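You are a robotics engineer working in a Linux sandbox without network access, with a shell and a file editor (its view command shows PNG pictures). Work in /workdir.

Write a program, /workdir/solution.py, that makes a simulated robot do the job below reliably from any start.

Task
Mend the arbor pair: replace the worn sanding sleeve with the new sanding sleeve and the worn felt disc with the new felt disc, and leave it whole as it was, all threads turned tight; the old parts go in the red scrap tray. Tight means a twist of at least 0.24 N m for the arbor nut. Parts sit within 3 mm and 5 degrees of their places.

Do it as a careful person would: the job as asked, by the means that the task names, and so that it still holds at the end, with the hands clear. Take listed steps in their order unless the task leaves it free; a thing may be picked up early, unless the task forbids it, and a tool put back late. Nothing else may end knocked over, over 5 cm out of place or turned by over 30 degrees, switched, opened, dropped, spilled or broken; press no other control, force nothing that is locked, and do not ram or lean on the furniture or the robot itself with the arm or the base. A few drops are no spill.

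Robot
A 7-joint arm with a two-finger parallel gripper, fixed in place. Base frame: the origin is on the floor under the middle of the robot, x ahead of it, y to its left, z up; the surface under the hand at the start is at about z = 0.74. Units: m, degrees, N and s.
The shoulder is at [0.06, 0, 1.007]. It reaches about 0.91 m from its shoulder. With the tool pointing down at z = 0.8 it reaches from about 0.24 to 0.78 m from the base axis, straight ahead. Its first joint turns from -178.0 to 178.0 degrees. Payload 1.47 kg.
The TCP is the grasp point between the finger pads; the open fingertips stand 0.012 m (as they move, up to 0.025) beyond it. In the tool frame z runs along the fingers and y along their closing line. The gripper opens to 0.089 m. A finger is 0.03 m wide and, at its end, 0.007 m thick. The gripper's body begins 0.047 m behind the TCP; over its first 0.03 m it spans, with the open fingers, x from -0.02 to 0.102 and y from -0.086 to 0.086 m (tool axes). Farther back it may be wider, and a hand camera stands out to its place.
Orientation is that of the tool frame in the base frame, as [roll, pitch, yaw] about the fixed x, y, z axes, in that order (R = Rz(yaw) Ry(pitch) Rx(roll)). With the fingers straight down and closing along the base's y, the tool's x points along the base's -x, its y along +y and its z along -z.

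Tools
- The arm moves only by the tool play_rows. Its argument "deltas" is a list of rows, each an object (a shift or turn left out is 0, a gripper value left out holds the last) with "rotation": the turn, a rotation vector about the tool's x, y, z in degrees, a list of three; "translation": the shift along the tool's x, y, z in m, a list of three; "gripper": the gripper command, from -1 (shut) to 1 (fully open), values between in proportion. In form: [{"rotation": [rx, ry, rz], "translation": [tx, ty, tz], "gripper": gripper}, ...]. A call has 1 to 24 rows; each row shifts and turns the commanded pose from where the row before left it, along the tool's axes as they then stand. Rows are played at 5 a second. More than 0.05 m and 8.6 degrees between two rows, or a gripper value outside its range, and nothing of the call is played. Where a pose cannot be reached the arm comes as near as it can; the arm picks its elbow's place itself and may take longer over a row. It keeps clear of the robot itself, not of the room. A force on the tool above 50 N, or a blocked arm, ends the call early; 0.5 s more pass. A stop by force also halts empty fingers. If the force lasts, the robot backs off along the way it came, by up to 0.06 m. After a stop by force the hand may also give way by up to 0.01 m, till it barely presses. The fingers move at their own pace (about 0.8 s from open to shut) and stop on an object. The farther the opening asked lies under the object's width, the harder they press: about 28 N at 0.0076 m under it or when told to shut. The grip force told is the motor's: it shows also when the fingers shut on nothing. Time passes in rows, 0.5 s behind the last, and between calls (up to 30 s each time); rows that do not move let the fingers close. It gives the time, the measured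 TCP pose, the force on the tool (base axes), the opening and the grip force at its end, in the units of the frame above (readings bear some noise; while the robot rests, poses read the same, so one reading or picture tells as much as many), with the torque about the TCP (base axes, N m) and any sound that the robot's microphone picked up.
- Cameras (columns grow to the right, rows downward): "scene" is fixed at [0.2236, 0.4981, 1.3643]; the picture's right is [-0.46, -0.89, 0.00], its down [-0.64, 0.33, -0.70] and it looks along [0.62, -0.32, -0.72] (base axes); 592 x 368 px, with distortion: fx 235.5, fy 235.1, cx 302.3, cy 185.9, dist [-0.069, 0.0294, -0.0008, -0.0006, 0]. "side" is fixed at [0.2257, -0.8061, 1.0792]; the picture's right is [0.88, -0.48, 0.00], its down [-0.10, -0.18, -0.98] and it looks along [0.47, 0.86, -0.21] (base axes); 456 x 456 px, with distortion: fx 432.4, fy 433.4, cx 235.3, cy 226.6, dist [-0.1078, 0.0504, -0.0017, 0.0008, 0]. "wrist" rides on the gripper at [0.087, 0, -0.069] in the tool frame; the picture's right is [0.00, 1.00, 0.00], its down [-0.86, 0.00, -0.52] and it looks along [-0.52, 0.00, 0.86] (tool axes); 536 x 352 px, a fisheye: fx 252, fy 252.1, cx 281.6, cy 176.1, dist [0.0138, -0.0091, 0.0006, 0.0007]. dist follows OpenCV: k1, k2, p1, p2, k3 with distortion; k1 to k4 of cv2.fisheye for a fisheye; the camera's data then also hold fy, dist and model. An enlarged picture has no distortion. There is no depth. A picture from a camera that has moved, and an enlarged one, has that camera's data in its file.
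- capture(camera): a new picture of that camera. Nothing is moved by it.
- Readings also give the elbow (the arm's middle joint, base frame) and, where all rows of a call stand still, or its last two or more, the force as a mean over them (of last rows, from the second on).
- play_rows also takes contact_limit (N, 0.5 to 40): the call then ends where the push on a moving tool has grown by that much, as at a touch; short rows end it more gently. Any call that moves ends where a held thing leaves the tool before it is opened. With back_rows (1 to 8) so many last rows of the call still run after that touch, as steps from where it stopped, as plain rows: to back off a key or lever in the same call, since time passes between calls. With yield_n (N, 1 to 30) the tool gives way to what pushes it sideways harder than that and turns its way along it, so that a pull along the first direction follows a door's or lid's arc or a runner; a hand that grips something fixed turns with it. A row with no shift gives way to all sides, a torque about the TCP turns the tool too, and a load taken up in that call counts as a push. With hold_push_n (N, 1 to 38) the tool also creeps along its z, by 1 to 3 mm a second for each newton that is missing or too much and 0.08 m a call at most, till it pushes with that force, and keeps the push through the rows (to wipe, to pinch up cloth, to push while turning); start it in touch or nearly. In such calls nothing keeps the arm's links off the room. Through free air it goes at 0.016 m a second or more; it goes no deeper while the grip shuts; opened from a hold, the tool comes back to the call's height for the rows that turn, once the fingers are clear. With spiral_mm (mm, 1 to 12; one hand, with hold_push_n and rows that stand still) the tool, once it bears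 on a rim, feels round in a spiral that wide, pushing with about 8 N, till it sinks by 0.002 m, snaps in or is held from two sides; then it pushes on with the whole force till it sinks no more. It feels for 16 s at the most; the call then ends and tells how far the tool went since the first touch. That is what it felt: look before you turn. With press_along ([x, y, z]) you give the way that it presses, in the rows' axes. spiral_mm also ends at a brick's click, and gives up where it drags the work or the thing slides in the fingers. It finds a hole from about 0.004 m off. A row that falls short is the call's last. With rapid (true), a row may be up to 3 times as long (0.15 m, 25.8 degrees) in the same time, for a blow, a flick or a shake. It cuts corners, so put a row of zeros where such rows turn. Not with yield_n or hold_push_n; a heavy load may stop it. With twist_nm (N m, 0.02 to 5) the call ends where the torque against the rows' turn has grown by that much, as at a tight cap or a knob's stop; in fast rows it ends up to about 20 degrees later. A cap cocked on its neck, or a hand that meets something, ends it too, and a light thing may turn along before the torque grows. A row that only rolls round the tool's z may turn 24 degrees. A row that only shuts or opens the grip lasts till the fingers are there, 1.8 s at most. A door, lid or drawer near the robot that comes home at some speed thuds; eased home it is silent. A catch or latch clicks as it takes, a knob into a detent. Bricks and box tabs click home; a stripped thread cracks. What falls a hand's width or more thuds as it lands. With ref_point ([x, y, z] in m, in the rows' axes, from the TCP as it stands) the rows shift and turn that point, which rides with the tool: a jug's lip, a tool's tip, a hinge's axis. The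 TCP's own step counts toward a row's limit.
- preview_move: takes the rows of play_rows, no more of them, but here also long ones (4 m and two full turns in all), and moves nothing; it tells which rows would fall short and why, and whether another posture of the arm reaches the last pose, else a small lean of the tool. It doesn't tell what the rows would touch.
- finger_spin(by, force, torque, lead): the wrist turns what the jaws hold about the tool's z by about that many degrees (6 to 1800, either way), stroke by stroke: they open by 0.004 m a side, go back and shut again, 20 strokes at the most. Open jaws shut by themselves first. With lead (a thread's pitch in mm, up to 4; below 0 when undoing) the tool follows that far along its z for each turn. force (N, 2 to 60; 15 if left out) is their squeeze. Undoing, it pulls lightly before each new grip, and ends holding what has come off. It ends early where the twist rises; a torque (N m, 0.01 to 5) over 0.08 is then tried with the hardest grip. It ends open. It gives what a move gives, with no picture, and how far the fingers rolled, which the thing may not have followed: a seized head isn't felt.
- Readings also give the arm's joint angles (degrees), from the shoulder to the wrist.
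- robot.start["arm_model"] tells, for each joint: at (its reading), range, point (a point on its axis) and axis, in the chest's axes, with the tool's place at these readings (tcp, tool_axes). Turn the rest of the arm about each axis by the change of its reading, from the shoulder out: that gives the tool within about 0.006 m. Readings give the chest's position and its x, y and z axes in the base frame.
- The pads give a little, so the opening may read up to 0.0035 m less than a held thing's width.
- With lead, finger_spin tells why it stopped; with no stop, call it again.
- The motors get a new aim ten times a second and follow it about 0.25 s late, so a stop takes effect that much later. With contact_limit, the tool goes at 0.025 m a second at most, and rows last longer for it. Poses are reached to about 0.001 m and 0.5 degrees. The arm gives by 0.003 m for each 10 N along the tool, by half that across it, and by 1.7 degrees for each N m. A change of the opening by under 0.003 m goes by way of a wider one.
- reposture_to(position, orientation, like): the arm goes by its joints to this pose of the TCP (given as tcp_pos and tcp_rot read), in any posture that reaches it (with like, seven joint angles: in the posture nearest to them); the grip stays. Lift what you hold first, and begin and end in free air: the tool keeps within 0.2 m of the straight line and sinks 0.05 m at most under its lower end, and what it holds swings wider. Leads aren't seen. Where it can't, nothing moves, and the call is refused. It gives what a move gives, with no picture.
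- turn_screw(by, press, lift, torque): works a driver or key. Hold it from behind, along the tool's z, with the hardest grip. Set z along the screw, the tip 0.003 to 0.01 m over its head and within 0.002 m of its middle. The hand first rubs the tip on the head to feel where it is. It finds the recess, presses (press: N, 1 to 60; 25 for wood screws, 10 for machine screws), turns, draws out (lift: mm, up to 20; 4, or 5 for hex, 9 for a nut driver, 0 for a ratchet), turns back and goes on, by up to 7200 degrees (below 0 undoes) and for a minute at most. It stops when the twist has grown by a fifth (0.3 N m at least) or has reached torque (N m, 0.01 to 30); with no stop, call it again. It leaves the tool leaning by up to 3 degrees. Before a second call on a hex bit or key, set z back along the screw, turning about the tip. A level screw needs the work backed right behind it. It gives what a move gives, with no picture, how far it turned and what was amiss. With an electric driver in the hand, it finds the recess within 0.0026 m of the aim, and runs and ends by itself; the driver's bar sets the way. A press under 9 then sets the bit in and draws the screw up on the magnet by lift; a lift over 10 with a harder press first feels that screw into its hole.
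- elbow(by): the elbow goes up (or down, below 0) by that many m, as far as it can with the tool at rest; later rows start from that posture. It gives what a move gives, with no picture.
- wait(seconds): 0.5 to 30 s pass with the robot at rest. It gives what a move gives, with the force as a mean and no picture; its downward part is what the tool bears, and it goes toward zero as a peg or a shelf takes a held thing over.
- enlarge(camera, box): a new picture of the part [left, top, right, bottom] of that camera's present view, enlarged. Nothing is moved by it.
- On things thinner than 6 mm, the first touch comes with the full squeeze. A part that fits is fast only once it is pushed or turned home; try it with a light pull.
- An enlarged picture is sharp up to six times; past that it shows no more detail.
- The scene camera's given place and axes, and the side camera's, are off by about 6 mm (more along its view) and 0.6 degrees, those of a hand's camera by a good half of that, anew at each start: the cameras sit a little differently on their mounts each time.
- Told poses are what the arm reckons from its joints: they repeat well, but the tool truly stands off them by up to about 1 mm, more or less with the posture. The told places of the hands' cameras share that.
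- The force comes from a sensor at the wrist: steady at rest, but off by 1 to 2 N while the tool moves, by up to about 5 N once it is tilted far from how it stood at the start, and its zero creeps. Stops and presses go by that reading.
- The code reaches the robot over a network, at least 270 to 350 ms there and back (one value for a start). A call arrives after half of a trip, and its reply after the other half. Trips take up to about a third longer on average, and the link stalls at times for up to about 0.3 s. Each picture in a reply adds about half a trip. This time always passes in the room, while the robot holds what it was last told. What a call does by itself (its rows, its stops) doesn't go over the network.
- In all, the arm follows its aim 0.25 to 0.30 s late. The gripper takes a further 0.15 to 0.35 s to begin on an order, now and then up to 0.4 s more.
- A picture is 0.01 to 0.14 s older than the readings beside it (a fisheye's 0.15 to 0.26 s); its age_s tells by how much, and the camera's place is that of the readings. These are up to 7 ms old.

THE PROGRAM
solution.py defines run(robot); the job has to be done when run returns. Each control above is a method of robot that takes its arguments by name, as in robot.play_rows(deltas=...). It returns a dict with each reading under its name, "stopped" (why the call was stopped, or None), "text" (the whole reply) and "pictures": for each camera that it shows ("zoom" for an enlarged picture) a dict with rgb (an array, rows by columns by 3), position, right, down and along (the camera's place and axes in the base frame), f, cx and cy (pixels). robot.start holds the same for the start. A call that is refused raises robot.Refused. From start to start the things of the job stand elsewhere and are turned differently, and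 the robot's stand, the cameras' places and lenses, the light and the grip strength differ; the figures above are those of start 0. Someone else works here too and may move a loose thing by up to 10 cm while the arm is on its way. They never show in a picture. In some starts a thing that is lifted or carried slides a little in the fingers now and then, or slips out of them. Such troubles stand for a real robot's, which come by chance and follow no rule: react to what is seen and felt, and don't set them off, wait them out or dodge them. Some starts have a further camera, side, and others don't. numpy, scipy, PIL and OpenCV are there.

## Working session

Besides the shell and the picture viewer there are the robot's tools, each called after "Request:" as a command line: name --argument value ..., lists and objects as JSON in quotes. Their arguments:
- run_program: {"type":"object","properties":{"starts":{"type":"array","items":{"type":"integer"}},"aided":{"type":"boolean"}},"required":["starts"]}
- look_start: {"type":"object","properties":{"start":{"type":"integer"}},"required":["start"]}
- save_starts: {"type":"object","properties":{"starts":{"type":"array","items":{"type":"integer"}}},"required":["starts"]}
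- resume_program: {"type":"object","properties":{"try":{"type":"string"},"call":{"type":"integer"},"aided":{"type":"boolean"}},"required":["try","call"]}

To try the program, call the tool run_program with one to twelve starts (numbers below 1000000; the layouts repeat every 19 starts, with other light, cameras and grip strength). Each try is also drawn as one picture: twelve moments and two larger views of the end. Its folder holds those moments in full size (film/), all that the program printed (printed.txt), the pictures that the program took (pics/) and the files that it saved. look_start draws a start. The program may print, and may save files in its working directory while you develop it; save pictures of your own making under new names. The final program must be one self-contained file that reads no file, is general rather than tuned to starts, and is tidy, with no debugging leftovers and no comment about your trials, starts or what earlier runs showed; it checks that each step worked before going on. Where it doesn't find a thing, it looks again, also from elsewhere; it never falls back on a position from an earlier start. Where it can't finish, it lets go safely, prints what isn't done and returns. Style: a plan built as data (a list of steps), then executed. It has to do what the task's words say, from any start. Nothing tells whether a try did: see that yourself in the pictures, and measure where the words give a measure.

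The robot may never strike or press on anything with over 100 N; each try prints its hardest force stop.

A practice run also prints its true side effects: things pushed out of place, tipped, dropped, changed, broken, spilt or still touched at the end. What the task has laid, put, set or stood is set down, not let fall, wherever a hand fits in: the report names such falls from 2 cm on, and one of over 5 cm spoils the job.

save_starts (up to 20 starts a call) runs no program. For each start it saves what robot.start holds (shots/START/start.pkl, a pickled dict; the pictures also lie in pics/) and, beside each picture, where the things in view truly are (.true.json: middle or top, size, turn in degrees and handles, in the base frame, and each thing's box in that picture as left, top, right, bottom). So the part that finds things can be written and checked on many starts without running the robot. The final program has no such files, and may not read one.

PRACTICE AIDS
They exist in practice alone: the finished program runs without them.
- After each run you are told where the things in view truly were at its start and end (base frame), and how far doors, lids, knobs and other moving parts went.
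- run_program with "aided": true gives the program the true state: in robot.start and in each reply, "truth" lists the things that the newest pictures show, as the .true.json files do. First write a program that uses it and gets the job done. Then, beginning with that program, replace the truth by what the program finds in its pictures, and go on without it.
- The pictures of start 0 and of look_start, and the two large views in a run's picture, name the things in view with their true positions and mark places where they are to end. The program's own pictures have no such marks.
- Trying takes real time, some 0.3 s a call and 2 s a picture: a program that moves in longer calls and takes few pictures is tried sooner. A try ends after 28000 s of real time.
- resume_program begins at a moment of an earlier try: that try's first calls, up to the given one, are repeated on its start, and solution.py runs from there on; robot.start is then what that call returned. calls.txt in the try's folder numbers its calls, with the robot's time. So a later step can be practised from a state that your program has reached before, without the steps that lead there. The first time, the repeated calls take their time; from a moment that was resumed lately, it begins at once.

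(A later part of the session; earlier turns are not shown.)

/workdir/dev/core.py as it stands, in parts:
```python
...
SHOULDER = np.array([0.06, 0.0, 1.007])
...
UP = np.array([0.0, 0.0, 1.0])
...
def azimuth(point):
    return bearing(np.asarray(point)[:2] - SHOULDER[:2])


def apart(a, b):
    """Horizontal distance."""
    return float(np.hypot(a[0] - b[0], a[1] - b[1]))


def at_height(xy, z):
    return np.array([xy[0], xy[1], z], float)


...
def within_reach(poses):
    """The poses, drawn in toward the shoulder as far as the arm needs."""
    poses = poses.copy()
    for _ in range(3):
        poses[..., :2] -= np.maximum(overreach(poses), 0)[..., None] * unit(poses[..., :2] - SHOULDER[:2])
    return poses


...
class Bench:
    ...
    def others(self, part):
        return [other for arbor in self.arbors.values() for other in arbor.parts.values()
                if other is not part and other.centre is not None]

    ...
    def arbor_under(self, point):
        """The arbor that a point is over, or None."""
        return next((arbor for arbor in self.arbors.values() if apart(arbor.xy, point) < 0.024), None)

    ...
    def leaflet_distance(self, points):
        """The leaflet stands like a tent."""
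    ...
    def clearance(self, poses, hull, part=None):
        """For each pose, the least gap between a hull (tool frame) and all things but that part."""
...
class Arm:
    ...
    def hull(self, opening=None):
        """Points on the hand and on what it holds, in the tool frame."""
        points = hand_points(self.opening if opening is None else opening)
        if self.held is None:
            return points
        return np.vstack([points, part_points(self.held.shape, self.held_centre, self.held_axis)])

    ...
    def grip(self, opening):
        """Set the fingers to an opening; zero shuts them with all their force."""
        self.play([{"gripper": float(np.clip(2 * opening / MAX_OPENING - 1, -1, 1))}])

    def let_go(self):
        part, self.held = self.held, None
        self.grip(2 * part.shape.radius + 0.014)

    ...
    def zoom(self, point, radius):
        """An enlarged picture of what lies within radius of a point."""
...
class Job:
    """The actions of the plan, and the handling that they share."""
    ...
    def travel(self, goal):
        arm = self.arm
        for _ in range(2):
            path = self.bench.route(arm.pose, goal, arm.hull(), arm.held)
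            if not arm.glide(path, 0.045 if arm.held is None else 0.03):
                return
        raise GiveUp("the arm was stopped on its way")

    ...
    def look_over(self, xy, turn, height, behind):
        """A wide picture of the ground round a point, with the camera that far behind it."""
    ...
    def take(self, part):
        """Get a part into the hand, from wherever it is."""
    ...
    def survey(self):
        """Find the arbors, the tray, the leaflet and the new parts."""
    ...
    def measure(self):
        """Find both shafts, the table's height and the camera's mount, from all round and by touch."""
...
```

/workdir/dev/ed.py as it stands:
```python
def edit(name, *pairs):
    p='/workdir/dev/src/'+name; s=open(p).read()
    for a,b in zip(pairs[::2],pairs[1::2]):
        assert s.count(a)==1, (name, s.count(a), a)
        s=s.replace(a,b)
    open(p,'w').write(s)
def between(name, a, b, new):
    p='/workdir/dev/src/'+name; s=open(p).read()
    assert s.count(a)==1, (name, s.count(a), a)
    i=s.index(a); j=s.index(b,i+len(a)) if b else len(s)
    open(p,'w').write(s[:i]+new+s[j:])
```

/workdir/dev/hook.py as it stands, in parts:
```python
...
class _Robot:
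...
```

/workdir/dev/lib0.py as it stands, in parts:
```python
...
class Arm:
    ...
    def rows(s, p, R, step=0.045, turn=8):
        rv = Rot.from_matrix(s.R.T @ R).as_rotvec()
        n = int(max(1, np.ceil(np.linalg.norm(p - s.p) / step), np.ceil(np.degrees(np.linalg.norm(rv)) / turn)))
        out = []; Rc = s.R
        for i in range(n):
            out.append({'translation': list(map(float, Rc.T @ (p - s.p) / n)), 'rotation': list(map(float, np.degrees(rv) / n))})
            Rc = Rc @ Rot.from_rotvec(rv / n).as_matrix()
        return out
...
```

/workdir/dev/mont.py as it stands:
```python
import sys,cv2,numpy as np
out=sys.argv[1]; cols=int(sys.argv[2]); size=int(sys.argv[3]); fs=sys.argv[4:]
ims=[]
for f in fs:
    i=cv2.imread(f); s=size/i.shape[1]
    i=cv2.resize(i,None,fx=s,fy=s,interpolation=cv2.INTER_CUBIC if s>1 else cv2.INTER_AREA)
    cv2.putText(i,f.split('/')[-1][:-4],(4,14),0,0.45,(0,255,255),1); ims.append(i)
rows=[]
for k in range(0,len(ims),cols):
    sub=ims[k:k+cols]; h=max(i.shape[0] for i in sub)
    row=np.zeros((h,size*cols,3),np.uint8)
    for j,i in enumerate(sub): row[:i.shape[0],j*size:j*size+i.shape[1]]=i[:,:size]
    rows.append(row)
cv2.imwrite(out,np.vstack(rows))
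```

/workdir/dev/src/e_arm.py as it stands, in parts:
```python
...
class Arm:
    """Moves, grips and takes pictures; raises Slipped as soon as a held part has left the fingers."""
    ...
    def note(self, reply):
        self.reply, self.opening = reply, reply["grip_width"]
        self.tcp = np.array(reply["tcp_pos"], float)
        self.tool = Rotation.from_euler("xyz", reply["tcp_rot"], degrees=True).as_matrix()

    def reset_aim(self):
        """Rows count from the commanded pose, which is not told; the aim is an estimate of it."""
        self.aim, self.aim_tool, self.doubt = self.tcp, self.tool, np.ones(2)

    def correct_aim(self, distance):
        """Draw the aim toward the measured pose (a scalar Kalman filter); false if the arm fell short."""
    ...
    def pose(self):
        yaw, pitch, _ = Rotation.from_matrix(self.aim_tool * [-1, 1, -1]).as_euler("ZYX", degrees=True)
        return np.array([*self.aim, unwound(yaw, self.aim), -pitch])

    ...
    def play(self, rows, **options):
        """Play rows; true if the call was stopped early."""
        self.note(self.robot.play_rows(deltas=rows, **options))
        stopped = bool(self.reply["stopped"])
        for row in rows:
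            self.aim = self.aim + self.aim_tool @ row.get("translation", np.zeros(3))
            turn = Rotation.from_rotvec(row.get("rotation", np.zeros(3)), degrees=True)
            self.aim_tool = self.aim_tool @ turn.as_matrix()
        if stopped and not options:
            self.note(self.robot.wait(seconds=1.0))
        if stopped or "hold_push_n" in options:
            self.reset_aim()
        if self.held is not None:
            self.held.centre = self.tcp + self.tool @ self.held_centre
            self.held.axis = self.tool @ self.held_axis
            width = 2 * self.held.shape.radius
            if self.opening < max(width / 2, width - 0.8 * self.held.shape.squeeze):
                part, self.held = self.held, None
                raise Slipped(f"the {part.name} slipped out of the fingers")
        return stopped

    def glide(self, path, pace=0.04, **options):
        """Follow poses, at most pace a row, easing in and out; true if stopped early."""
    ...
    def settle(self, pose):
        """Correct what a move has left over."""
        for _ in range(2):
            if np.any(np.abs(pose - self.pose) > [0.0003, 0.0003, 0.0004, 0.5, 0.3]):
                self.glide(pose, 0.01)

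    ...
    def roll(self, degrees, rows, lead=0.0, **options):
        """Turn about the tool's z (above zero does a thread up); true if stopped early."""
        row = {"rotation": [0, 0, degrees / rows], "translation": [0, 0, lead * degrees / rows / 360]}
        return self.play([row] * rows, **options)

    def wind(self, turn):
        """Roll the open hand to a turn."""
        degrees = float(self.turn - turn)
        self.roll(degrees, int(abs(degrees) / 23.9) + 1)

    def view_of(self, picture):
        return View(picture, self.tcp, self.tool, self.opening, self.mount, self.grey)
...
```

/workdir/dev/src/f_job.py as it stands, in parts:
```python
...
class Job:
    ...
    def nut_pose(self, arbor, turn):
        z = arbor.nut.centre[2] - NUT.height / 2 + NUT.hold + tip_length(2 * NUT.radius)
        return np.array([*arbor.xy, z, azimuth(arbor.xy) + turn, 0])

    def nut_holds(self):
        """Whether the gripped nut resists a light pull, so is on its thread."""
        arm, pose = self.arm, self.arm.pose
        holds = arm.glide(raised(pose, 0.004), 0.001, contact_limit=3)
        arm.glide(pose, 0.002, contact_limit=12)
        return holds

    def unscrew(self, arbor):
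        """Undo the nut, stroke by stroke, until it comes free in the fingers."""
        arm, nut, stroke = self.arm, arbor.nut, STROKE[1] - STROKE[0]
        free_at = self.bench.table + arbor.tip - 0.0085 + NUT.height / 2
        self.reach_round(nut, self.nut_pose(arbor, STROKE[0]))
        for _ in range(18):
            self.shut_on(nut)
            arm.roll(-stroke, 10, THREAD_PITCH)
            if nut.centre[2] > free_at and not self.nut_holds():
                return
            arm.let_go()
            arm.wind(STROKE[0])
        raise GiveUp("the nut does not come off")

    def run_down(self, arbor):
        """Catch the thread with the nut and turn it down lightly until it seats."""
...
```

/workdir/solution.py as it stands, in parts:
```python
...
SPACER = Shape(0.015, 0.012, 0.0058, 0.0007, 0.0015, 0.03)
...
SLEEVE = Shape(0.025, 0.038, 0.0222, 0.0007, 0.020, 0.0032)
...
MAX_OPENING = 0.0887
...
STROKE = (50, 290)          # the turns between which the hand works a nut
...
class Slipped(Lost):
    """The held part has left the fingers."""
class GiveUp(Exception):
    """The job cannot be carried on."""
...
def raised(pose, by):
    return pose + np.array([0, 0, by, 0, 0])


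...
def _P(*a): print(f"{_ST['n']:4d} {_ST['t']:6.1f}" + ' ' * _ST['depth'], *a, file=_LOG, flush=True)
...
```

```bash
cd /workdir; cat > /tmp/e2.py <<'E'
exec(open('/workdir/dev/ed.py').read())
edit('e_arm.py', '''        if stopped or "hold_push_n" in options:
            self.reset_aim()
''', '''        if stopped and "contact_limit" in options:  # such moves are upright, and the aim stays on their line
            self.aim[2] = self.tcp[2]
        elif stopped or "hold_push_n" in options:
            self.reset_aim()
''',
'''        self.roll(degrees, int(abs(degrees) / 23.9) + 1)
''', '''        self.roll(degrees, int(abs(degrees) / 23.9) + 1)
        self.correct_aim(0)
''')
edit('f_job.py', '''        arm, pose = self.arm, self.arm.pose
        holds = arm.glide(raised(pose, 0.004), 0.001, contact_limit=3)
        arm.glide(pose, 0.002, contact_limit=12)
        return holds
''', '''        arm, pose = self.arm, self.arm.pose
        for _ in range(3):
            height = arm.tcp[2]
            stopped = arm.glide(raised(pose, 0.005), 0.001, contact_limit=3)
            holds = stopped and arm.tcp[2] < min(height + 0.0005, pose[2] + 0.0025)
            if holds or not stopped:
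                break
        arm.glide(pose, 0.002, contact_limit=12)
        return holds
''',
'''            arm.wind(STROKE[0])
        raise GiveUp("the nut does not come off")
''', '''            arm.wind(STROKE[0])
            arm.settle(self.nut_pose(arbor, STROKE[0]))
        raise GiveUp("the nut does not come off")
''')
E
python3 /tmp/e2.py
cat > dev/drop.py <<'E'

# ======================= fault injection (development only)
_RNG = None
_play = Arm.play
def _play_drop(self, rows, **options):
    global _RNG
    if _RNG is None: _RNG = np.random.default_rng(int(abs(self.robot.start['pictures']['wrist']['rgb'].astype(int).sum())) % 100000)
    if self.held is not None and not options and len(rows) > 7 and abs(rows[1].get('rotation', [0, 0, 0])[2]) < 20:
        p = 0.12 if self.held.shape is SPACER else 0.5 if self.held.shape is SLEEVE else 0.22
        if _ST.get('drops', {}).get(id(self.held), 0) < 1 and _RNG.random() < p:
            _ST.setdefault('drops', {})[id(self.held)] = 1
            k = int(_RNG.integers(0, len(rows) - 4)); rows = [dict(r) for r in rows[:k + 6]]
            rows[k]['gripper'] = float(min(2 * (2 * self.held.shape.radius + 0.02) / MAX_OPENING - 1, 1))
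            _P('DROP', self.held.name, k)
            _play(self, rows); self.note(self.robot.wait(seconds=1.0))
            part, self.held = self.held, None
            raise Slipped(f'the {part.name} was dropped')
    return _play(self, rows, **options)
Arm.play = _play_drop
E
cat dev/build.sh; dev/build.sh hook dev/drop.py; tail -5 solution.py
```

```text
#!/bin/bash
cd /workdir; cat dev/src/[a-z]_*.py > dev/core.py
if [ "$1" = final ]; then cp dev/core.py solution.py; else cat dev/core.py dev/hook.py $2 > solution.py; fi
python3 -c "import ast;ast.parse(open('/workdir/solution.py').read())" && wc -l solution.py
1506 solution.py
            _play(self, rows); self.note(self.robot.wait(seconds=1.0))
            part, self.held = self.held, None
            raise Slipped(f'the {part.name} was dropped')
    return _play(self, rows, **options)
Arm.play = _play_drop
```

Request:
run_program --starts '[1,21,23,25,27,30,35,37]' --aided true

```text
start 1: the program ran to its end; ended at 425 s after 199 calls; force stops 0; side effects: none; picture: runs/015_start1/film.png
truly, at the start (base frame, m): new sanding sleeve middle [0.408, 0.263, 0.759], turned -8.0 degrees; new felt disc middle [0.63, 0.085, 0.748], turned 84.0 degrees; waxed felt disc middle [0.56, -0.16, 0.804], turned -90.0 degrees; flange middle [0.56, -0.02, 0.81], turned -90.0 degrees; brass spacer middle [0.56, -0.02, 0.82], turned -90.0 degrees; flange middle [0.56, -0.16, 0.816], turned -90.0 degrees; brass spacer middle [0.56, -0.16, 0.79], turned -90.0 degrees; arbor nut middle [0.56, -0.02, 0.833], turned -90.0 degrees; arbor nut middle [0.56, -0.16, 0.827], turned -90.0 degrees; worn sanding sleeve middle [0.56, -0.02, 0.787], turned -90.0 degrees; worn felt disc middle [0.56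, -0.16, 0.776], turned -90.0 degrees; arbor scrap top [0.468, -0.33, 0.744], turned -67.0 degrees
truly, at the end (base frame, m): 
Trying again: the arbor nut was dropped.
Trying again: the brass spacer was dropped.
Trying again: the worn sanding sleeve was dropped.
Stopping: the worn sanding sleeve does not lie still. Not done: scrap the worn sanding sleeve (sand arbor); fit the new sanding sleeve (sand arbor); fit the flange (sand arbor); fit the brass spacer (sand arbor); screw on the arbor nut (sand arbor); tighten the arbor nut (sand arbor); lay aside the arbor nut (buff arbor); lay aside the flange (buff arbor); lay aside the waxed felt disc (buff arbor); lay aside the brass spacer (buff arbor); scrap the worn felt disc (buff arbor); fit the new felt disc (buff arbor); fit the brass spacer (buff arbor); fit the waxed felt disc (buff arbor); fit the flange (buff arbor); screw on the arbor nut (buff arbor); tighten the arbor nut (buff arbor).

start 21: the program ran to its end; ended at 1331 s after 604 calls; force stops 0; side effects: none; picture: runs/015_start21/film.png
truly, at the start (base frame, m): new sanding sleeve middle [0.759, 0.349, 0.759], turned 169.0 degrees; new felt disc middle [0.519, 0.036, 0.748], turned -5.0 degrees; waxed felt disc middle [0.71, -0.11, 0.804], turned -90.0 degrees; flange middle [0.71, 0.03, 0.81], turned -90.0 degrees; brass spacer middle [0.71, 0.03, 0.82], turned -90.0 degrees; flange middle [0.71, -0.11, 0.816], turned -90.0 degrees; arbor nut middle [0.71, 0.03, 0.833], turned -90.0 degrees; arbor nut middle [0.71, -0.11, 0.827], turned -90.0 degrees; worn sanding sleeve middle [0.71, 0.03, 0.787], turned -90.0 degrees; worn felt disc middle [0.71, -0.11, 0.776], turned -90.0 degrees; arbor scrap top [0.638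, -0.267, 0.744], turned -115.0 degrees; red scrap tray middle [0.638, -0.267, 0.76], turned -115.0 degrees
truly, at the end (base frame, m): new sanding sleeve middle [0.71, 0.03, 0.787], turned -148.0 degrees; new felt disc middle [0.711, -0.11, 0.776], turned -10.0 degrees; waxed felt disc middle [0.711, -0.109, 0.804], turned -90.0 degrees; flange middle [0.711, 0.03, 0.81], turned -101.0 degrees; brass spacer middle [0.71, 0.03, 0.82], turned -93.0 degrees; flange middle [0.711, -0.11, 0.816], turned -91.0 degrees; arbor nut middle [0.71, 0.03, 0.833], turned -168.0 degrees; arbor nut middle [0.71, -0.11, 0.827], turned -63.0 degrees; worn sanding sleeve middle [0.664, -0.221, 0.763], turned -110.0 degrees; worn felt disc middle [0.625, -0.296, 0.752], turned -157.0 degrees; arbor scrap top [0.638, -0.267, 0.744], turned -115.0 degrees; red scrap tray middle [0.638, -0.267, 0.76], turned -115.0 degrees
Trying again: the new sanding sleeve was dropped.
Trying again: the new sanding sleeve needs a new grip.
Trying again: the brass spacer was dropped.
Trying again: the arbor nut needs a new grip.
The nut is tight, at 0.48 N m.
The nut is tight, at 0.49 N m.
Both arbors are mended and tight, and the old parts are in the scrap tray.

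start 23: the program ran to its end; ended at 1294 s after 608 calls; force stops 0; side effects: none; picture: runs/015_start23/film.png
truly, at the start (base frame, m): new sanding sleeve middle [0.686, -0.426, 0.759], turned 177.0 degrees; new felt disc middle [0.587, -0.475, 0.748], turned 9.0 degrees; waxed felt disc middle [0.389, -0.545, 0.804], turned -135.0 degrees; flange middle [0.488, -0.446, 0.81], turned -135.0 degrees; brass spacer middle [0.488, -0.446, 0.82], turned -135.0 degrees; flange middle [0.389, -0.545, 0.816], turned -135.0 degrees; arbor nut middle [0.488, -0.446, 0.833], turned -135.0 degrees; arbor nut middle [0.389, -0.545, 0.827], turned -135.0 degrees; worn sanding sleeve middle [0.488, -0.446, 0.787], turned -135.0 degrees; worn felt disc middle [0.389, -0.545, 0.776], turned -135.0 degrees; arbor scrap top [0.275, -0.669, 0.744], turned -119.0 degrees
truly, at the end (base frame, m): new sanding sleeve middle [0.488, -0.446, 0.787], turned 177.0 degrees; new felt disc middle [0.389, -0.545, 0.776], turned -75.0 degrees; waxed felt disc middle [0.389, -0.545, 0.804], turned 179.0 degrees; flange middle [0.487, -0.446, 0.81], turned -137.0 degrees; brass spacer middle [0.487, -0.446, 0.82], turned -137.0 degrees; flange middle [0.389, -0.545, 0.816], turned -135.0 degrees; arbor nut middle [0.488, -0.446, 0.833], turned -20.0 degrees; arbor nut middle [0.389, -0.545, 0.827], turned -99.0 degrees; worn sanding sleeve middle [0.297, -0.629, 0.763], turned -155.0 degrees; worn felt disc middle [0.27, -0.684, 0.752], turned -83.0 degrees; arbor scrap top [0.275, -0.669, 0.744], turned -119.0 degrees; red scrap tray middle [0.275, -0.669, 0.76], turned -119.0 degrees
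Trying again: the arbor nut was dropped.
Trying again: the worn sanding sleeve was dropped.
Trying again: the new sanding sleeve needs a new grip.
Trying again: the new sanding sleeve was dropped.
The nut is tight, at 0.41 N m.
Trying again: the waxed felt disc was dropped.
The nut is tight, at 0.47 N m.
Both arbors are mended and tight, and the old parts are in the scrap tray.

start 25: the program ran to its end; ended at 307 s after 140 calls; force stops 0; side effects: none; picture: runs/015_start25/film.png
truly, at the start (base frame, m): new sanding sleeve middle [0.602, 0.21, 0.759], turned 13.0 degrees; new felt disc middle [0.743, 0.37, 0.748], turned -65.0 degrees; waxed felt disc middle [0.56, -0.06, 0.804], turned -90.0 degrees; flange middle [0.56, 0.08, 0.81], turned -90.0 degrees; brass spacer middle [0.56, 0.08, 0.82], turned -90.0 degrees; flange middle [0.56, -0.06, 0.816], turned -90.0 degrees; arbor nut middle [0.56, 0.08, 0.833], turned -90.0 degrees; arbor nut middle [0.56, -0.06, 0.827], turned -90.0 degrees; worn sanding sleeve middle [0.56, 0.08, 0.787], turned -90.0 degrees; worn felt disc middle [0.56, -0.06, 0.776], turned -90.0 degrees; arbor scrap top [0.516, -0.251, 0.744], turned -89.0 degrees
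truly, at the end (base frame, m): new sanding sleeve middle [0.602, 0.21, 0.759], turned 13.0 degrees; new felt disc middle [0.743, 0.37, 0.748], turned -65.0 degrees; waxed felt disc middle [0.56, -0.06, 0.804], turned -90.0 degrees; flange middle [0.56, 0.08, 0.81], turned -90.0 degrees; brass spacer middle [0.56, 0.08, 0.82], turned -90.0 degrees; flange middle [0.56, -0.06, 0.816], turned -90.0 degrees; arbor nut middle [0.47, 0.089, 0.757], turned -19.0 degrees; arbor nut middle [0.56, -0.06, 0.827], turned -90.0 degrees; worn sanding sleeve middle [0.56, 0.08, 0.787], turned -90.0 degrees; worn felt disc middle [0.56, -0.06, 0.776], turned -90.0 degrees; arbor scrap top [0.516, -0.251, 0.744], turned -89.0 degrees
Trying again: the arbor nut was dropped.
Stopping: the arbor nut does not lie still. Not done: lay aside the arbor nut (sand arbor); lay aside the brass spacer (sand arbor); lay aside the flange (sand arbor); scrap the worn sanding sleeve (sand arbor); fit the new sanding sleeve (sand arbor); fit the flange (sand arbor); fit the brass spacer (sand arbor); screw on the arbor nut (sand arbor); tighten the arbor nut (sand arbor); lay aside the arbor nut (buff arbor); lay aside the flange (buff arbor); lay aside the waxed felt disc (buff arbor); lay aside the brass spacer (buff arbor); scrap the worn felt disc (buff arbor); fit the new felt disc (buff arbor); fit the brass spacer (buff arbor); fit the waxed felt disc (buff arbor); fit the flange (buff arbor); screw on the arbor nut (buff arbor); tighten the arbor nut (buff arbor).

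start 27: the program ran to its end; ended at 473 s after 230 calls; force stops 0; side effects: none; picture: runs/015_start27/film.png
truly, at the start (base frame, m): new sanding sleeve middle [0.587, 0.33, 0.759], turned -112.0 degrees; new felt disc middle [0.607, 0.2, 0.748], turned 24.0 degrees; waxed felt disc middle [0.56, -0.06, 0.804], turned -90.0 degrees; flange middle [0.56, 0.08, 0.81], turned -90.0 degrees; brass spacer middle [0.56, 0.08, 0.82], turned -90.0 degrees; flange middle [0.56, -0.06, 0.816], turned -90.0 degrees; brass spacer middle [0.56, -0.06, 0.79], turned -90.0 degrees; arbor nut middle [0.56, 0.08, 0.833], turned -90.0 degrees; arbor nut middle [0.56, -0.06, 0.827], turned -90.0 degrees; worn sanding sleeve middle [0.56, 0.08, 0.787], turned -90.0 degrees; worn felt disc middle [0.56, -0.06, 0.776], turned -90.0 degrees; arbor scrap top [0.623, -0.21, 0.744], turned -120.0 degrees; red scrap tray middle [0.623, -0.21, 0.76], turned -120.0 degrees
truly, at the end (base frame, m): new sanding sleeve middle [0.587, 0.33, 0.759], turned -112.0 degrees; new felt disc middle [0.607, 0.2, 0.748], turned 24.0 degrees; waxed felt disc middle [0.56, -0.06, 0.804], turned -90.0 degrees; flange middle [0.42, 0.151, 0.744], turned -42.0 degrees; brass spacer middle [0.508, 0.212, 0.746], turned -65.0 degrees; flange middle [0.56, -0.06, 0.816], turned -90.0 degrees; brass spacer middle [0.56, -0.06, 0.79], turned -90.0 degrees; arbor nut middle [0.412, 0.063, 0.747], turned 70.0 degrees; arbor nut middle [0.56, -0.06, 0.827], turned -90.0 degrees; worn sanding sleeve middle [0.594, 0.015, 0.773], turned -96.0 degrees; worn felt disc middle [0.56, -0.06, 0.776], turned -90.0 degrees; arbor scrap top [0.623, -0.21, 0.744], turned -120.0 degrees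; red scrap tray middle [0.623, -0.21, 0.76], turned -120.0 degrees; leaflet middle [0.873, 0.01, 0.873], turned -90.0 degrees
Trying again: the arbor nut was dropped.
Trying again: the fingers did not close round the arbor nut.
Trying again: the worn sanding sleeve was dropped.
Trying again: the hand met something on its way down to the worn sanding sleeve.
Trying again: the hand met something on its way down to the worn sanding sleeve.
Trying again: the hand met something on its way down to the worn sanding sleeve.
Trying again: the hand met something on its way down to the worn sanding sleeve.
Trying again: the hand met something on its way down to the worn sanding sleeve.
Trying again: the hand met something on its way down to the worn sanding sleeve.
Stopping: the worn sanding sleeve could not be put in its place. Not done: scrap the worn sanding sleeve (sand arbor); fit the new sanding sleeve (sand arbor); fit the flange (sand arbor); fit the brass spacer (sand arbor); screw on the arbor nut (sand arbor); tighten the arbor nut (sand arbor); lay aside the arbor nut (buff arbor); lay aside the flange (buff arbor); lay aside the waxed felt disc (buff arbor); lay aside the brass spacer (buff arbor); scrap the worn felt disc (buff arbor); fit the new felt disc (buff arbor); fit the brass spacer (buff arbor); fit the waxed felt disc (buff arbor); fit the flange (buff arbor); screw on the arbor nut (buff arbor); tighten the arbor nut (buff arbor).

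start 30: the program ran to its end; ended at 296 s after 139 calls; force stops 0; side effects: arbor worn sleeve was dropped, not set down; picture: runs/015_start30/film.png
truly, at the start (base frame, m): new sanding sleeve middle [0.338, -0.357, 0.759], turned 50.0 degrees; new felt disc middle [0.586, -0.294, 0.748], turned 25.0 degrees; waxed felt disc middle [0.389, -0.474, 0.804], turned -135.0 degrees; flange middle [0.488, -0.375, 0.81], turned -135.0 degrees; brass spacer middle [0.488, -0.375, 0.82], turned -135.0 degrees; flange middle [0.389, -0.474, 0.816], turned -135.0 degrees; brass spacer middle [0.389, -0.474, 0.79], turned -135.0 degrees; arbor nut middle [0.488, -0.375, 0.833], turned -135.0 degrees; arbor nut middle [0.389, -0.474, 0.827], turned -135.0 degrees; worn sanding sleeve middle [0.488, -0.375, 0.787], turned -135.0 degrees; worn felt disc middle [0.389, -0.474, 0.776], turned -135.0 degrees; arbor scrap top [0.251, -0.66, 0.744], turned -132.0 degrees
truly, at the end (base frame, m): new sanding sleeve middle [0.338, -0.357, 0.759], turned 50.0 degrees; new felt disc middle [0.586, -0.294, 0.748], turned 25.0 degrees; waxed felt disc middle [0.389, -0.474, 0.804], turned -135.0 degrees; flange middle [0.32, -0.254, 0.744], turned -134.0 degrees; brass spacer middle [0.517, -0.214, 0.746], turned -116.0 degrees; flange middle [0.389, -0.474, 0.816], turned -135.0 degrees; brass spacer middle [0.389, -0.474, 0.79], turned -135.0 degrees; arbor nut middle [0.408, -0.274, 0.747], turned -87.0 degrees; arbor nut middle [0.389, -0.474, 0.827], turned -135.0 degrees; worn sanding sleeve middle [0.28, -0.641, 0.763], turned -159.0 degrees; worn felt disc middle [0.389, -0.474, 0.776], turned -135.0 degrees; arbor scrap top [0.251, -0.66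, 0.744], turned -132.0 degrees; red scrap tray middle [0.251, -0.66, 0.76], turned -132.0 degrees; leaflet middle [0.604, -0.642, 0.873], turned -137.0 degrees
Trying again: the worn sanding sleeve was dropped.
Stopping: the place for the worn sanding sleeve is out of reach. Not done: scrap the worn sanding sleeve (sand arbor); fit the new sanding sleeve (sand arbor); fit the flange (sand arbor); fit the brass spacer (sand arbor); screw on the arbor nut (sand arbor); tighten the arbor nut (sand arbor); lay aside the arbor nut (buff arbor); lay aside the flange (buff arbor); lay aside the waxed felt disc (buff arbor); lay aside the brass spacer (buff arbor); scrap the worn felt disc (buff arbor); fit the new felt disc (buff arbor); fit the brass spacer (buff arbor); fit the waxed felt disc (buff arbor); fit the flange (buff arbor); screw on the arbor nut (buff arbor); tighten the arbor nut (buff arbor).
The hand is not clear of the work: the arm was stopped on its way.

start 35: the program ran to its end; ended at 470 s after 231 calls; force stops 0; side effects: none; picture: runs/015_start35/film.png
truly, at the start (base frame, m): new sanding sleeve middle [0.602, 0.246, 0.759], turned 17.0 degrees; new felt disc middle [0.522, 0.344, 0.748], turned 94.0 degrees; waxed felt disc middle [0.56, -0.06, 0.804], turned -90.0 degrees; flange middle [0.56, 0.08, 0.81], turned -90.0 degrees; brass spacer middle [0.56, 0.08, 0.82], turned -90.0 degrees; flange middle [0.56, -0.06, 0.816], turned -90.0 degrees; arbor nut middle [0.56, 0.08, 0.833], turned -90.0 degrees; arbor nut middle [0.56, -0.06, 0.827], turned -90.0 degrees; worn sanding sleeve middle [0.56, 0.08, 0.787], turned -90.0 degrees; worn felt disc middle [0.56, -0.06, 0.776], turned -90.0 degrees; arbor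 scrap top [0.622, -0.266, 0.744], turned -102.0 degrees; red scrap tray middle [0.622, -0.266, 0.76], turned -102.0 degrees
truly, at the end (base frame, m): new sanding sleeve middle [0.602, 0.246, 0.759], turned 17.0 degrees; new felt disc middle [0.522, 0.344, 0.748], turned 94.0 degrees; waxed felt disc middle [0.56, -0.06, 0.804], turned -90.0 degrees; flange middle [0.412, -0.022, 0.744], turned -94.0 degrees; brass spacer middle [0.464, 0.21, 0.746], turned -63.0 degrees; flange middle [0.56, -0.06, 0.816], turned -90.0 degrees; arbor nut middle [0.436, 0.065, 0.747], turned -7.0 degrees; arbor nut middle [0.56, -0.06, 0.827], turned -90.0 degrees; worn sanding sleeve middle [0.697, -0.019, 0.759], turned -92.0 degrees; worn felt disc middle [0.56, -0.06, 0.776], turned -90.0 degrees; arbor scrap top [0.622, -0.266, 0.744], turned -102.0 degrees; red scrap tray middle [0.622, -0.266, 0.76], turned -102.0 degrees; leaflet middle [0.854, -0.077, 0.873], turned -90.0 degrees
Trying again: the arbor nut was dropped.
Trying again: the flange slipped out of the fingers.
Trying again: the worn sanding sleeve was dropped.
Trying again: the hand met something on its way down to the worn sanding sleeve.
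Trying again: the hand met something on its way down to the worn sanding sleeve.
Trying again: the hand met something on its way down to the worn sanding sleeve.
Trying again: the hand met something on its way down to the worn sanding sleeve.
Trying again: the hand met something on its way down to the worn sanding sleeve.
Trying again: the hand met something on its way down to the worn sanding sleeve.
Stopping: the worn sanding sleeve could not be put in its place. Not done: scrap the worn sanding sleeve (sand arbor); fit the new sanding sleeve (sand arbor); fit the flange (sand arbor); fit the brass spacer (sand arbor); screw on the arbor nut (sand arbor); tighten the arbor nut (sand arbor); lay aside the arbor nut (buff arbor); lay aside the flange (buff arbor); lay aside the waxed felt disc (buff arbor); lay aside the brass spacer (buff arbor); scrap the worn felt disc (buff arbor); fit the new felt disc (buff arbor); fit the brass spacer (buff arbor); fit the waxed felt disc (buff arbor); fit the flange (buff arbor); screw on the arbor nut (buff arbor); tighten the arbor nut (buff arbor).

start 37: the program ran to its end; ended at 303 s after 137 calls; force stops 0; side effects: arbor worn sleeve was dropped, not set down; picture: runs/015_start37/film.png
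truly, at the start (base frame, m): new sanding sleeve middle [0.324, -0.409, 0.759], turned -89.0 degrees; new felt disc middle [0.525, -0.535, 0.748], turned -63.0 degrees; waxed felt disc middle [0.424, -0.509, 0.804], turned -135.0 degrees; flange middle [0.523, -0.41, 0.81], turned -135.0 degrees; brass spacer middle [0.523, -0.41, 0.82], turned -135.0 degrees; flange middle [0.424, -0.509, 0.816], turned -135.0 degrees; brass spacer middle [0.424, -0.509, 0.79], turned -135.0 degrees; arbor nut middle [0.523, -0.41, 0.833], turned -135.0 degrees; arbor nut middle [0.424, -0.509, 0.827], turned -135.0 degrees; worn sanding sleeve middle [0.523, -0.41, 0.787], turned -135.0 degrees; worn felt disc middle [0.424, -0.509, 0.776], turned -135.0 degrees; arbor scrap top [0.312, -0.626, 0.744], turned -139.0 degrees
truly, at the end (base frame, m): new sanding sleeve middle [0.324, -0.409, 0.759], turned -89.0 degrees; new felt disc middle [0.525, -0.535, 0.748], turned -63.0 degrees; waxed felt disc middle [0.424, -0.509, 0.804], turned -135.0 degrees; flange middle [0.5, -0.259, 0.744], turned -100.0 degrees; brass spacer middle [0.592, -0.283, 0.746], turned -118.0 degrees; flange middle [0.424, -0.509, 0.816], turned -135.0 degrees; brass spacer middle [0.424, -0.509, 0.79], turned -135.0 degrees; arbor nut middle [0.432, -0.314, 0.747], turned -90.0 degrees; arbor nut middle [0.424, -0.509, 0.827], turned -135.0 degrees; worn sanding sleeve middle [0.494, -0.657, 0.765], turned 129.0 degrees; worn felt disc middle [0.424, -0.509, 0.776], turned -135.0 degrees; arbor scrap top [0.312, -0.626, 0.744], turned -139.0 degrees; red scrap tray middle [0.312, -0.626, 0.76], turned -139.0 degrees
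Trying again: the worn sanding sleeve was dropped.
Stopping: the place for the worn sanding sleeve is out of reach. Not done: scrap the worn sanding sleeve (sand arbor); fit the new sanding sleeve (sand arbor); fit the flange (sand arbor); fit the brass spacer (sand arbor); screw on the arbor nut (sand arbor); tighten the arbor nut (sand arbor); lay aside the arbor nut (buff arbor); lay aside the flange (buff arbor); lay aside the waxed felt disc (buff arbor); lay aside the brass spacer (buff arbor); scrap the worn felt disc (buff arbor); fit the new felt disc (buff arbor); fit the brass spacer (buff arbor); fit the waxed felt disc (buff arbor); fit the flange (buff arbor); screw on the arbor nut (buff arbor); tighten the arbor nut (buff arbor).
```

```bash
cd /workdir; cat > dev/lg.sh <<'E'
#!/bin/bash
# lg.sh RUN PATTERN NLINES : compact log after the last line matching the pattern
f=runs/$1/ev.txt; n=$(grep -n "$2" $f | tail -1 | cut -d: -f1)
tail -n +$n $f | grep -v "${4:-enlarge\|> inspect\|capture}" | head -$3 | sed 's/ Tz [-0-9.]*//; s/q7 [-0-9.]*//; s/stopped in row/row/; s/: the force on the tool changed.*//; s/  */ /g; s/worn sanding //; s/contact_limit/cl/' | cut -d' ' -f2,4- | cut -c1-150
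E
chmod +x dev/lg.sh; for s in 1 25; do echo == $s; dev/lg.sh 015_start$s DROP 22 "enlarge\|> inspect\|capture\|. play"; done
```

```text
== 1
153 DROP sleeve 1
155 . wait 0 [ 541.9 -178.4 901.1] [-179.9, 0.1, -111.1] F [0.5, -0.3, 0.3] w 0.07 0.1 
155 EXC locate_tray Slipped('the sleeve was dropped')
156 > search sleeve 
159 INSPECT sleeve True [0.27, 0.52, 0.64] [ 562.6 -149.8 799.8] slant 33.4 err [ 2.6 -129.8 12.8] tilt 0
159 > take sleeve
159 CHOOSE [ 560.6 -155.3 816.5] turn 87 pitch 33.0 room 3.0
162 INSPECT sleeve False [0.18, 0.38, 0.28] [ 562.6 -149.8 799.8] slant 33.4 err [ 2.6 -129.8 12.8] tilt 0
162 > search sleeve 
165 INSPECT sleeve True [0.34, 0.52, 0.58] [ 561.7 -149.1 799.6] slant 33.5 err [ 1.7 -129.1 12.6] tilt 0
165 CHOOSE [ 559.1 -154.4 816.4] turn 82 pitch 33.0 room 0.9
168 INSPECT sleeve False [0.19, 0.41, 0.26] [ 561.7 -149.1 799.6] slant 33.5 err [ 1.7 -129.1 12.6] tilt 0
168 > search sleeve 
171 INSPECT sleeve True [0.33, 0.52, 0.59] [ 557.4 -149.8 796.9] slant 25.0 err [ -2.6 -129.8 9.9] tilt 0
171 CHOOSE [ 559.4 -150.5 814.2] turn 178 pitch 24.0 room -4.4
174 INSPECT sleeve True [0.21, 0.36, 0.6] [ 549. -159. 805.3] slant 46.0 err [ -11. -139. 18.3] tilt 0
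174 CHOOSE [ 556.1 -158.8 821.7] turn 199 pitch 36.0 room 3.2
176 INSPECT sleeve False [0.22, 0.44, 0.43] [ 549. -159. 805.3] slant 46.0 err [ -11. -139. 18.3] tilt 0
176 > search sleeve 
179 INSPECT sleeve True [0.29, 0.53, 0.6] [ 559. -152.2 800.8] slant 25.1 err [ -1. -132.2 13.8] tilt 0
179 CHOOSE [ 559.5 -154.2 818.1] turn 121 pitch 24.0 room 3.3
182 INSPECT sleeve False [0.25, 0.45, 0.47] [ 559. -152.2 800.8] slant 25.1 err [ -1. -132.2 13.8] tilt 0
== 25
83 DROP arbor nut 5
85 . wait 0 [456.2 107.8 817.7] [180.0, 0.2, -58.7] F [0.2, 0.5, -0.4] w 0.054 0.1 
85 EXC set_down Slipped('the arbor nut was dropped')
86 > search arbor nut 
89 CHOOSE [563.8 66.1 795.3] turn 61 pitch -36.0 room -3.5
92 INSPECT arbor nut False [0.15, 0.1, 0.12] [560.9 58.5 777.6] slant 71.9 err [ 90.9 -30.5 20.6] tilt 90
92 CHOOSE [565.9 65.1 796.5] turn 63 pitch -36.0 room -4.6
94 INSPECT arbor nut False [0.17, 0.3, 0.44] [563.2 57.5 778.8] slant 72.2 err [ 93.2 -31.5 21.8] tilt 90
98 CHOOSE [607.1 213.6 777.6] turn 48 pitch -36.0 room -0.5
102 INSPECT arbor nut False [0.39, 0.5] [604.2 206.1 759.9] slant 50.3 err [134.2 117.1 2.9] tilt 90
102 CHOOSE [607.4 213.6 777.6] turn 47 pitch -36.0 room -0.7
104 INSPECT arbor nut False [0.38, 0.43] [604.4 206.1 759.9] slant 50.6 err [134.4 117.1 2.9] tilt 90
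116 CHOOSE [-87. 586.4 775.4] turn 73 pitch -36.0 room 27.7
121 INSPECT arbor nut True [0.03, 0.63] [-83.3 603.1 757.5] slant 85.8 err [-553.3 514.1 0.5] tilt 90
121 > take arbor nut
121 CHOOSE [-83.7 595. 775.3] turn 163 pitch -36.0 room 27.6
123 INSPECT arbor nut True [0.2, 0.62] [-81.3 620.5 757.2] slant 85.8 err [-551.3 531.5 0.2] tilt 90
123 CHOOSE [-81.5 612.4 774.9] turn 166 pitch -36.0 room 27.2
125 INSPECT arbor nut True [0.22, 0.63] [-73.7 634.3 757.2] slant 89.6 err [-543.7 545.3 0.2] tilt 90
125 CHOOSE [-73.2 626.3 774.9] turn 172 pitch -36.0 room 27.2
127 INSPECT arbor nut True [0.2, 0.65] [-70.9 646.5 757.3] slant 89.5 err [-540.9 557.5 0.3] tilt 90
127 CHOOSE [-70.5 638.4 775.1] turn 171 pitch -36.0 room 27.4
```

```bash
cd /workdir; last() { ls runs/$1/pics/*.png | sort -t/ -k4 -n | tail -$2; }; python3 dev/mont.py dev/m.png 4 380 $(ls runs/015_start1/pics/*.png | tail -12 | head -2) $(ls runs/015_start25/pics/*.png | awk -F/ '{split($4,a,"_"); if (a[1]>=86) print}' | head -4) $(last 015_start25 1) $(last 015_start27 2) $(last 015_start35 1) $(last 015_start30 1) $(last 015_start37 1)
```

```text
(no output)
```

View /workdir/dev/m.png

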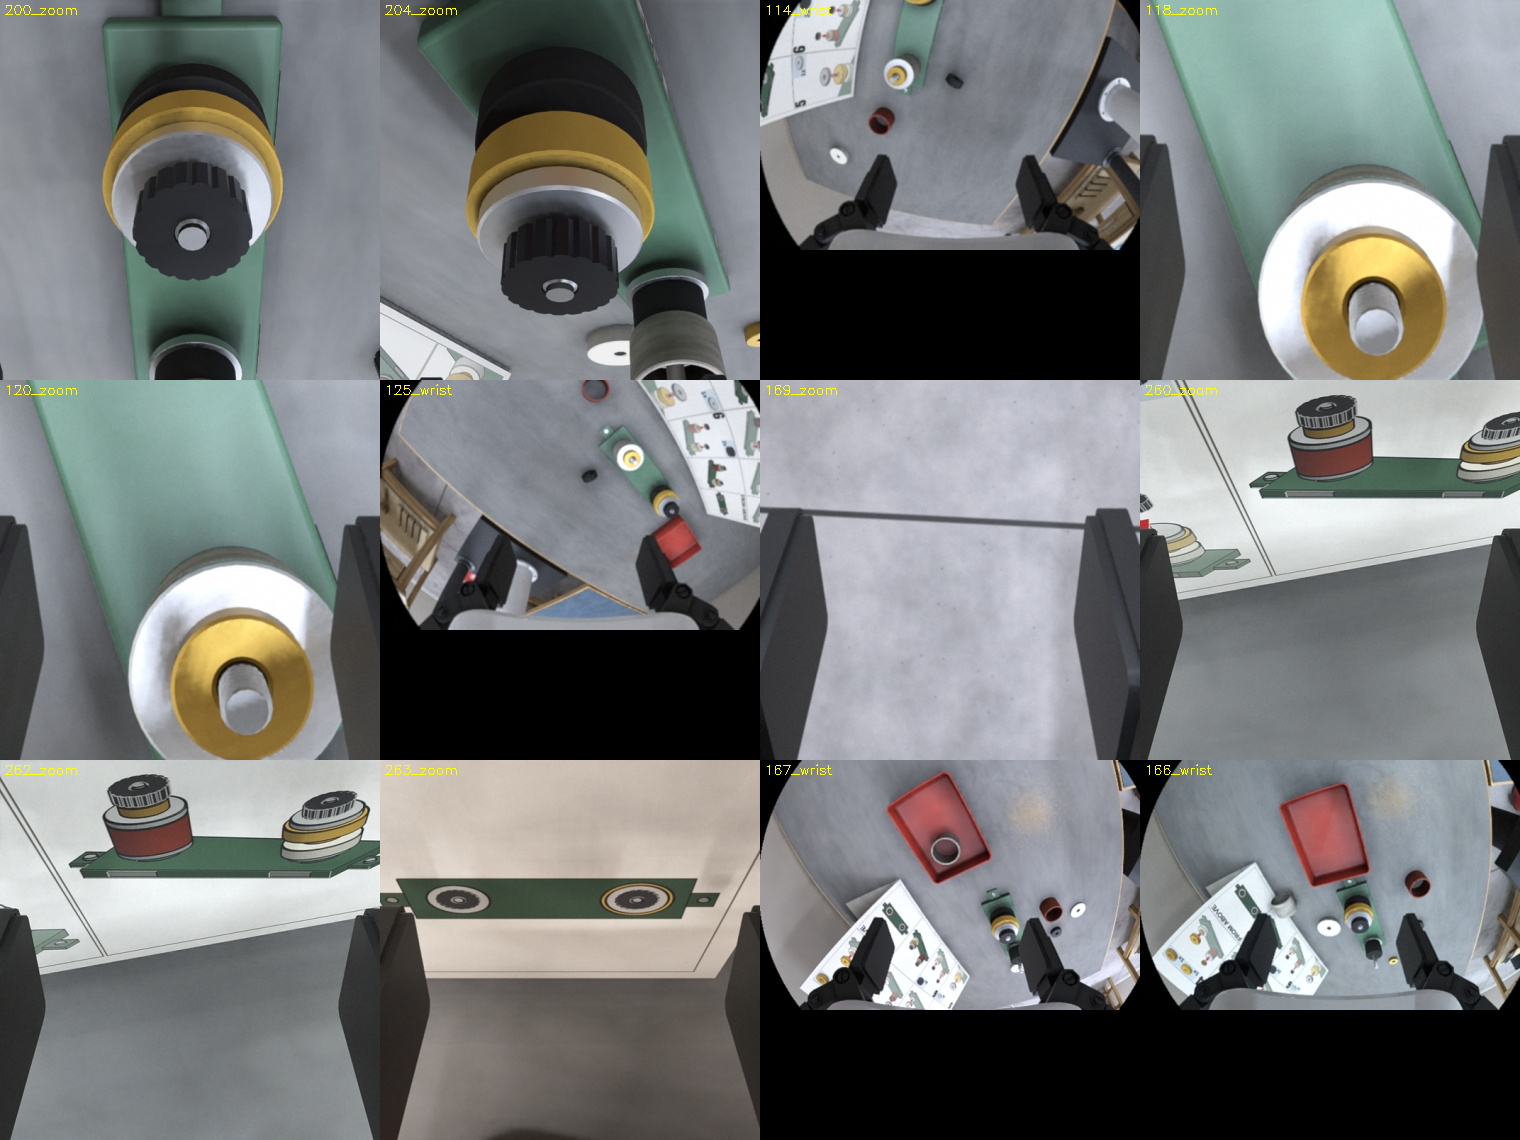

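```bash
cd /workdir; cat > dev/collect.py <<'E'

# ======================= data collection (development only)
import copy as _cp
def run(robot):
    robot = _Robot(robot); job = Job(robot); arm, bench = job.arm, job.bench
    rng = np.random.default_rng(int(robot.start['pictures']['wrist']['rgb'].astype(int).sum()) % 100000)
    recs = []
    def snap():
        return dict(table=bench.table, plate=tuple(bench.plate), tray=tuple(bench.tray), leaflet=bench.leaflet and tuple(bench.leaflet),
                    arbors={n: (a.xy.copy(), {k: (None if p.centre is None else p.centre.copy(), p.axis.copy()) for k, p in a.parts.items()}) for n, a in bench.arbors.items()})
    def rec(kind, key, **kw):
        v = _ST['view']
        recs.append(dict(n=_ST['vn'], kind=kind, key=key, tcp=v.tcp, tool=v.tool, opening=v.opening, mount=arm.mount, grey=v.grey, things=_ST.get('things'), bench=snap(), **kw))
        _pk.dump(recs, open('recs.pkl', 'wb'))
    def truth_of(part, near):
        c = [x for x in _ST.get('things', []) if x['name'] == part.name and 'centre' in x]
        c = [x for x in c if all(np.linalg.norm(np.array(x['centre']) - o.centre) > 0.004 for o in bench.others(part) if o.name == part.name)]
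        return min(c, key=lambda x: np.linalg.norm(np.array(x['centre']) - near)) if c else None
    try:
        job.survey(); job.measure()
        _pk.dump(dict(bare=job.bare_table, views=[(v.tcp, v.tool, v.opening) for v in job.overview.views]), open('over.pkl', 'wb'))
        keys = [('sand', 'arbor nut'), ('sand', 'brass spacer'), ('sand', 'flange'), ('sand', 'worn sanding sleeve'), ('sand', 'new sanding sleeve'), ('buff', 'new felt disc'),
                ('buff', 'arbor nut'), ('buff', 'flange'), ('buff', 'waxed felt disc'), ('buff', 'brass spacer'), ('buff', 'worn felt disc')]
        for key in keys:
            part = bench.arbors[key[0]].parts[key[1]]
            try:
                job.take(part)
                mode = rng.random()
                for _ in range(50):
                    xy = bench.plate.xy + rng.uniform(-0.17, 0.17, 2)
                    if mode < 0.3: xy = bench.plate.xy + rng.uniform(-0.06, 0.06, 2)
                    if 0.38 < apart(xy, SHOULDER) < 0.66 and bench.leaflet_distance(at_height(xy, bench.table + 0.1)) > 0.08: break
                pitch = 0 if mode < 0.15 else rng.uniform(35, 60)
                pose = within_reach(np.array([*xy, bench.table + 0.075, azimuth(xy) + rng.uniform(30, 90), pitch]))
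                while bench.clearance(pose[None], arm.hull(), part)[0] < 0.012: pose = within_reach(raised(pose, 0.005))
                job.travel(pose)
                arm.let_go()
            except Lost as e: _P('lost', e)
            arm.held = None; robot.wait(seconds=2); near = part.centre.copy(); arm.grip(MAX_OPENING)
            arm.glide(raised(arm.pose, 0.05)); part.centre = None; t = None
            for turn, height in ((90, 0.26), (210, 0.3)):
                job.look_over(near, turn, height, 0.45 * height); t = truth_of(part, near) or t; rec('wide', key, near=near, truth=t)
                if t is not None and apart(t['centre'], near) < 0.4:
                    arm.zoom(np.array(t['centre']), 0.06); rec('zoom', key, truth=t)
            print(key[1][-6:], t and (t['centre'], t['tilt']), end='; ')
            if t is not None:
                part.centre = np.array(t['centre']); part.axis = UP if t['tilt'] < 20 or t['tilt'] > 160 else np.array([1.0, 0, 0])
                if bench.arbor_under(part.centre) is not None and part.centre[2] > bench.table + 0.03: break
    except Exception: _P(_tb.format_exc()); print(_tb.format_exc()[-200:])
E
dev/build.sh hook dev/collect.py
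```

```text
1536 solution.py
```

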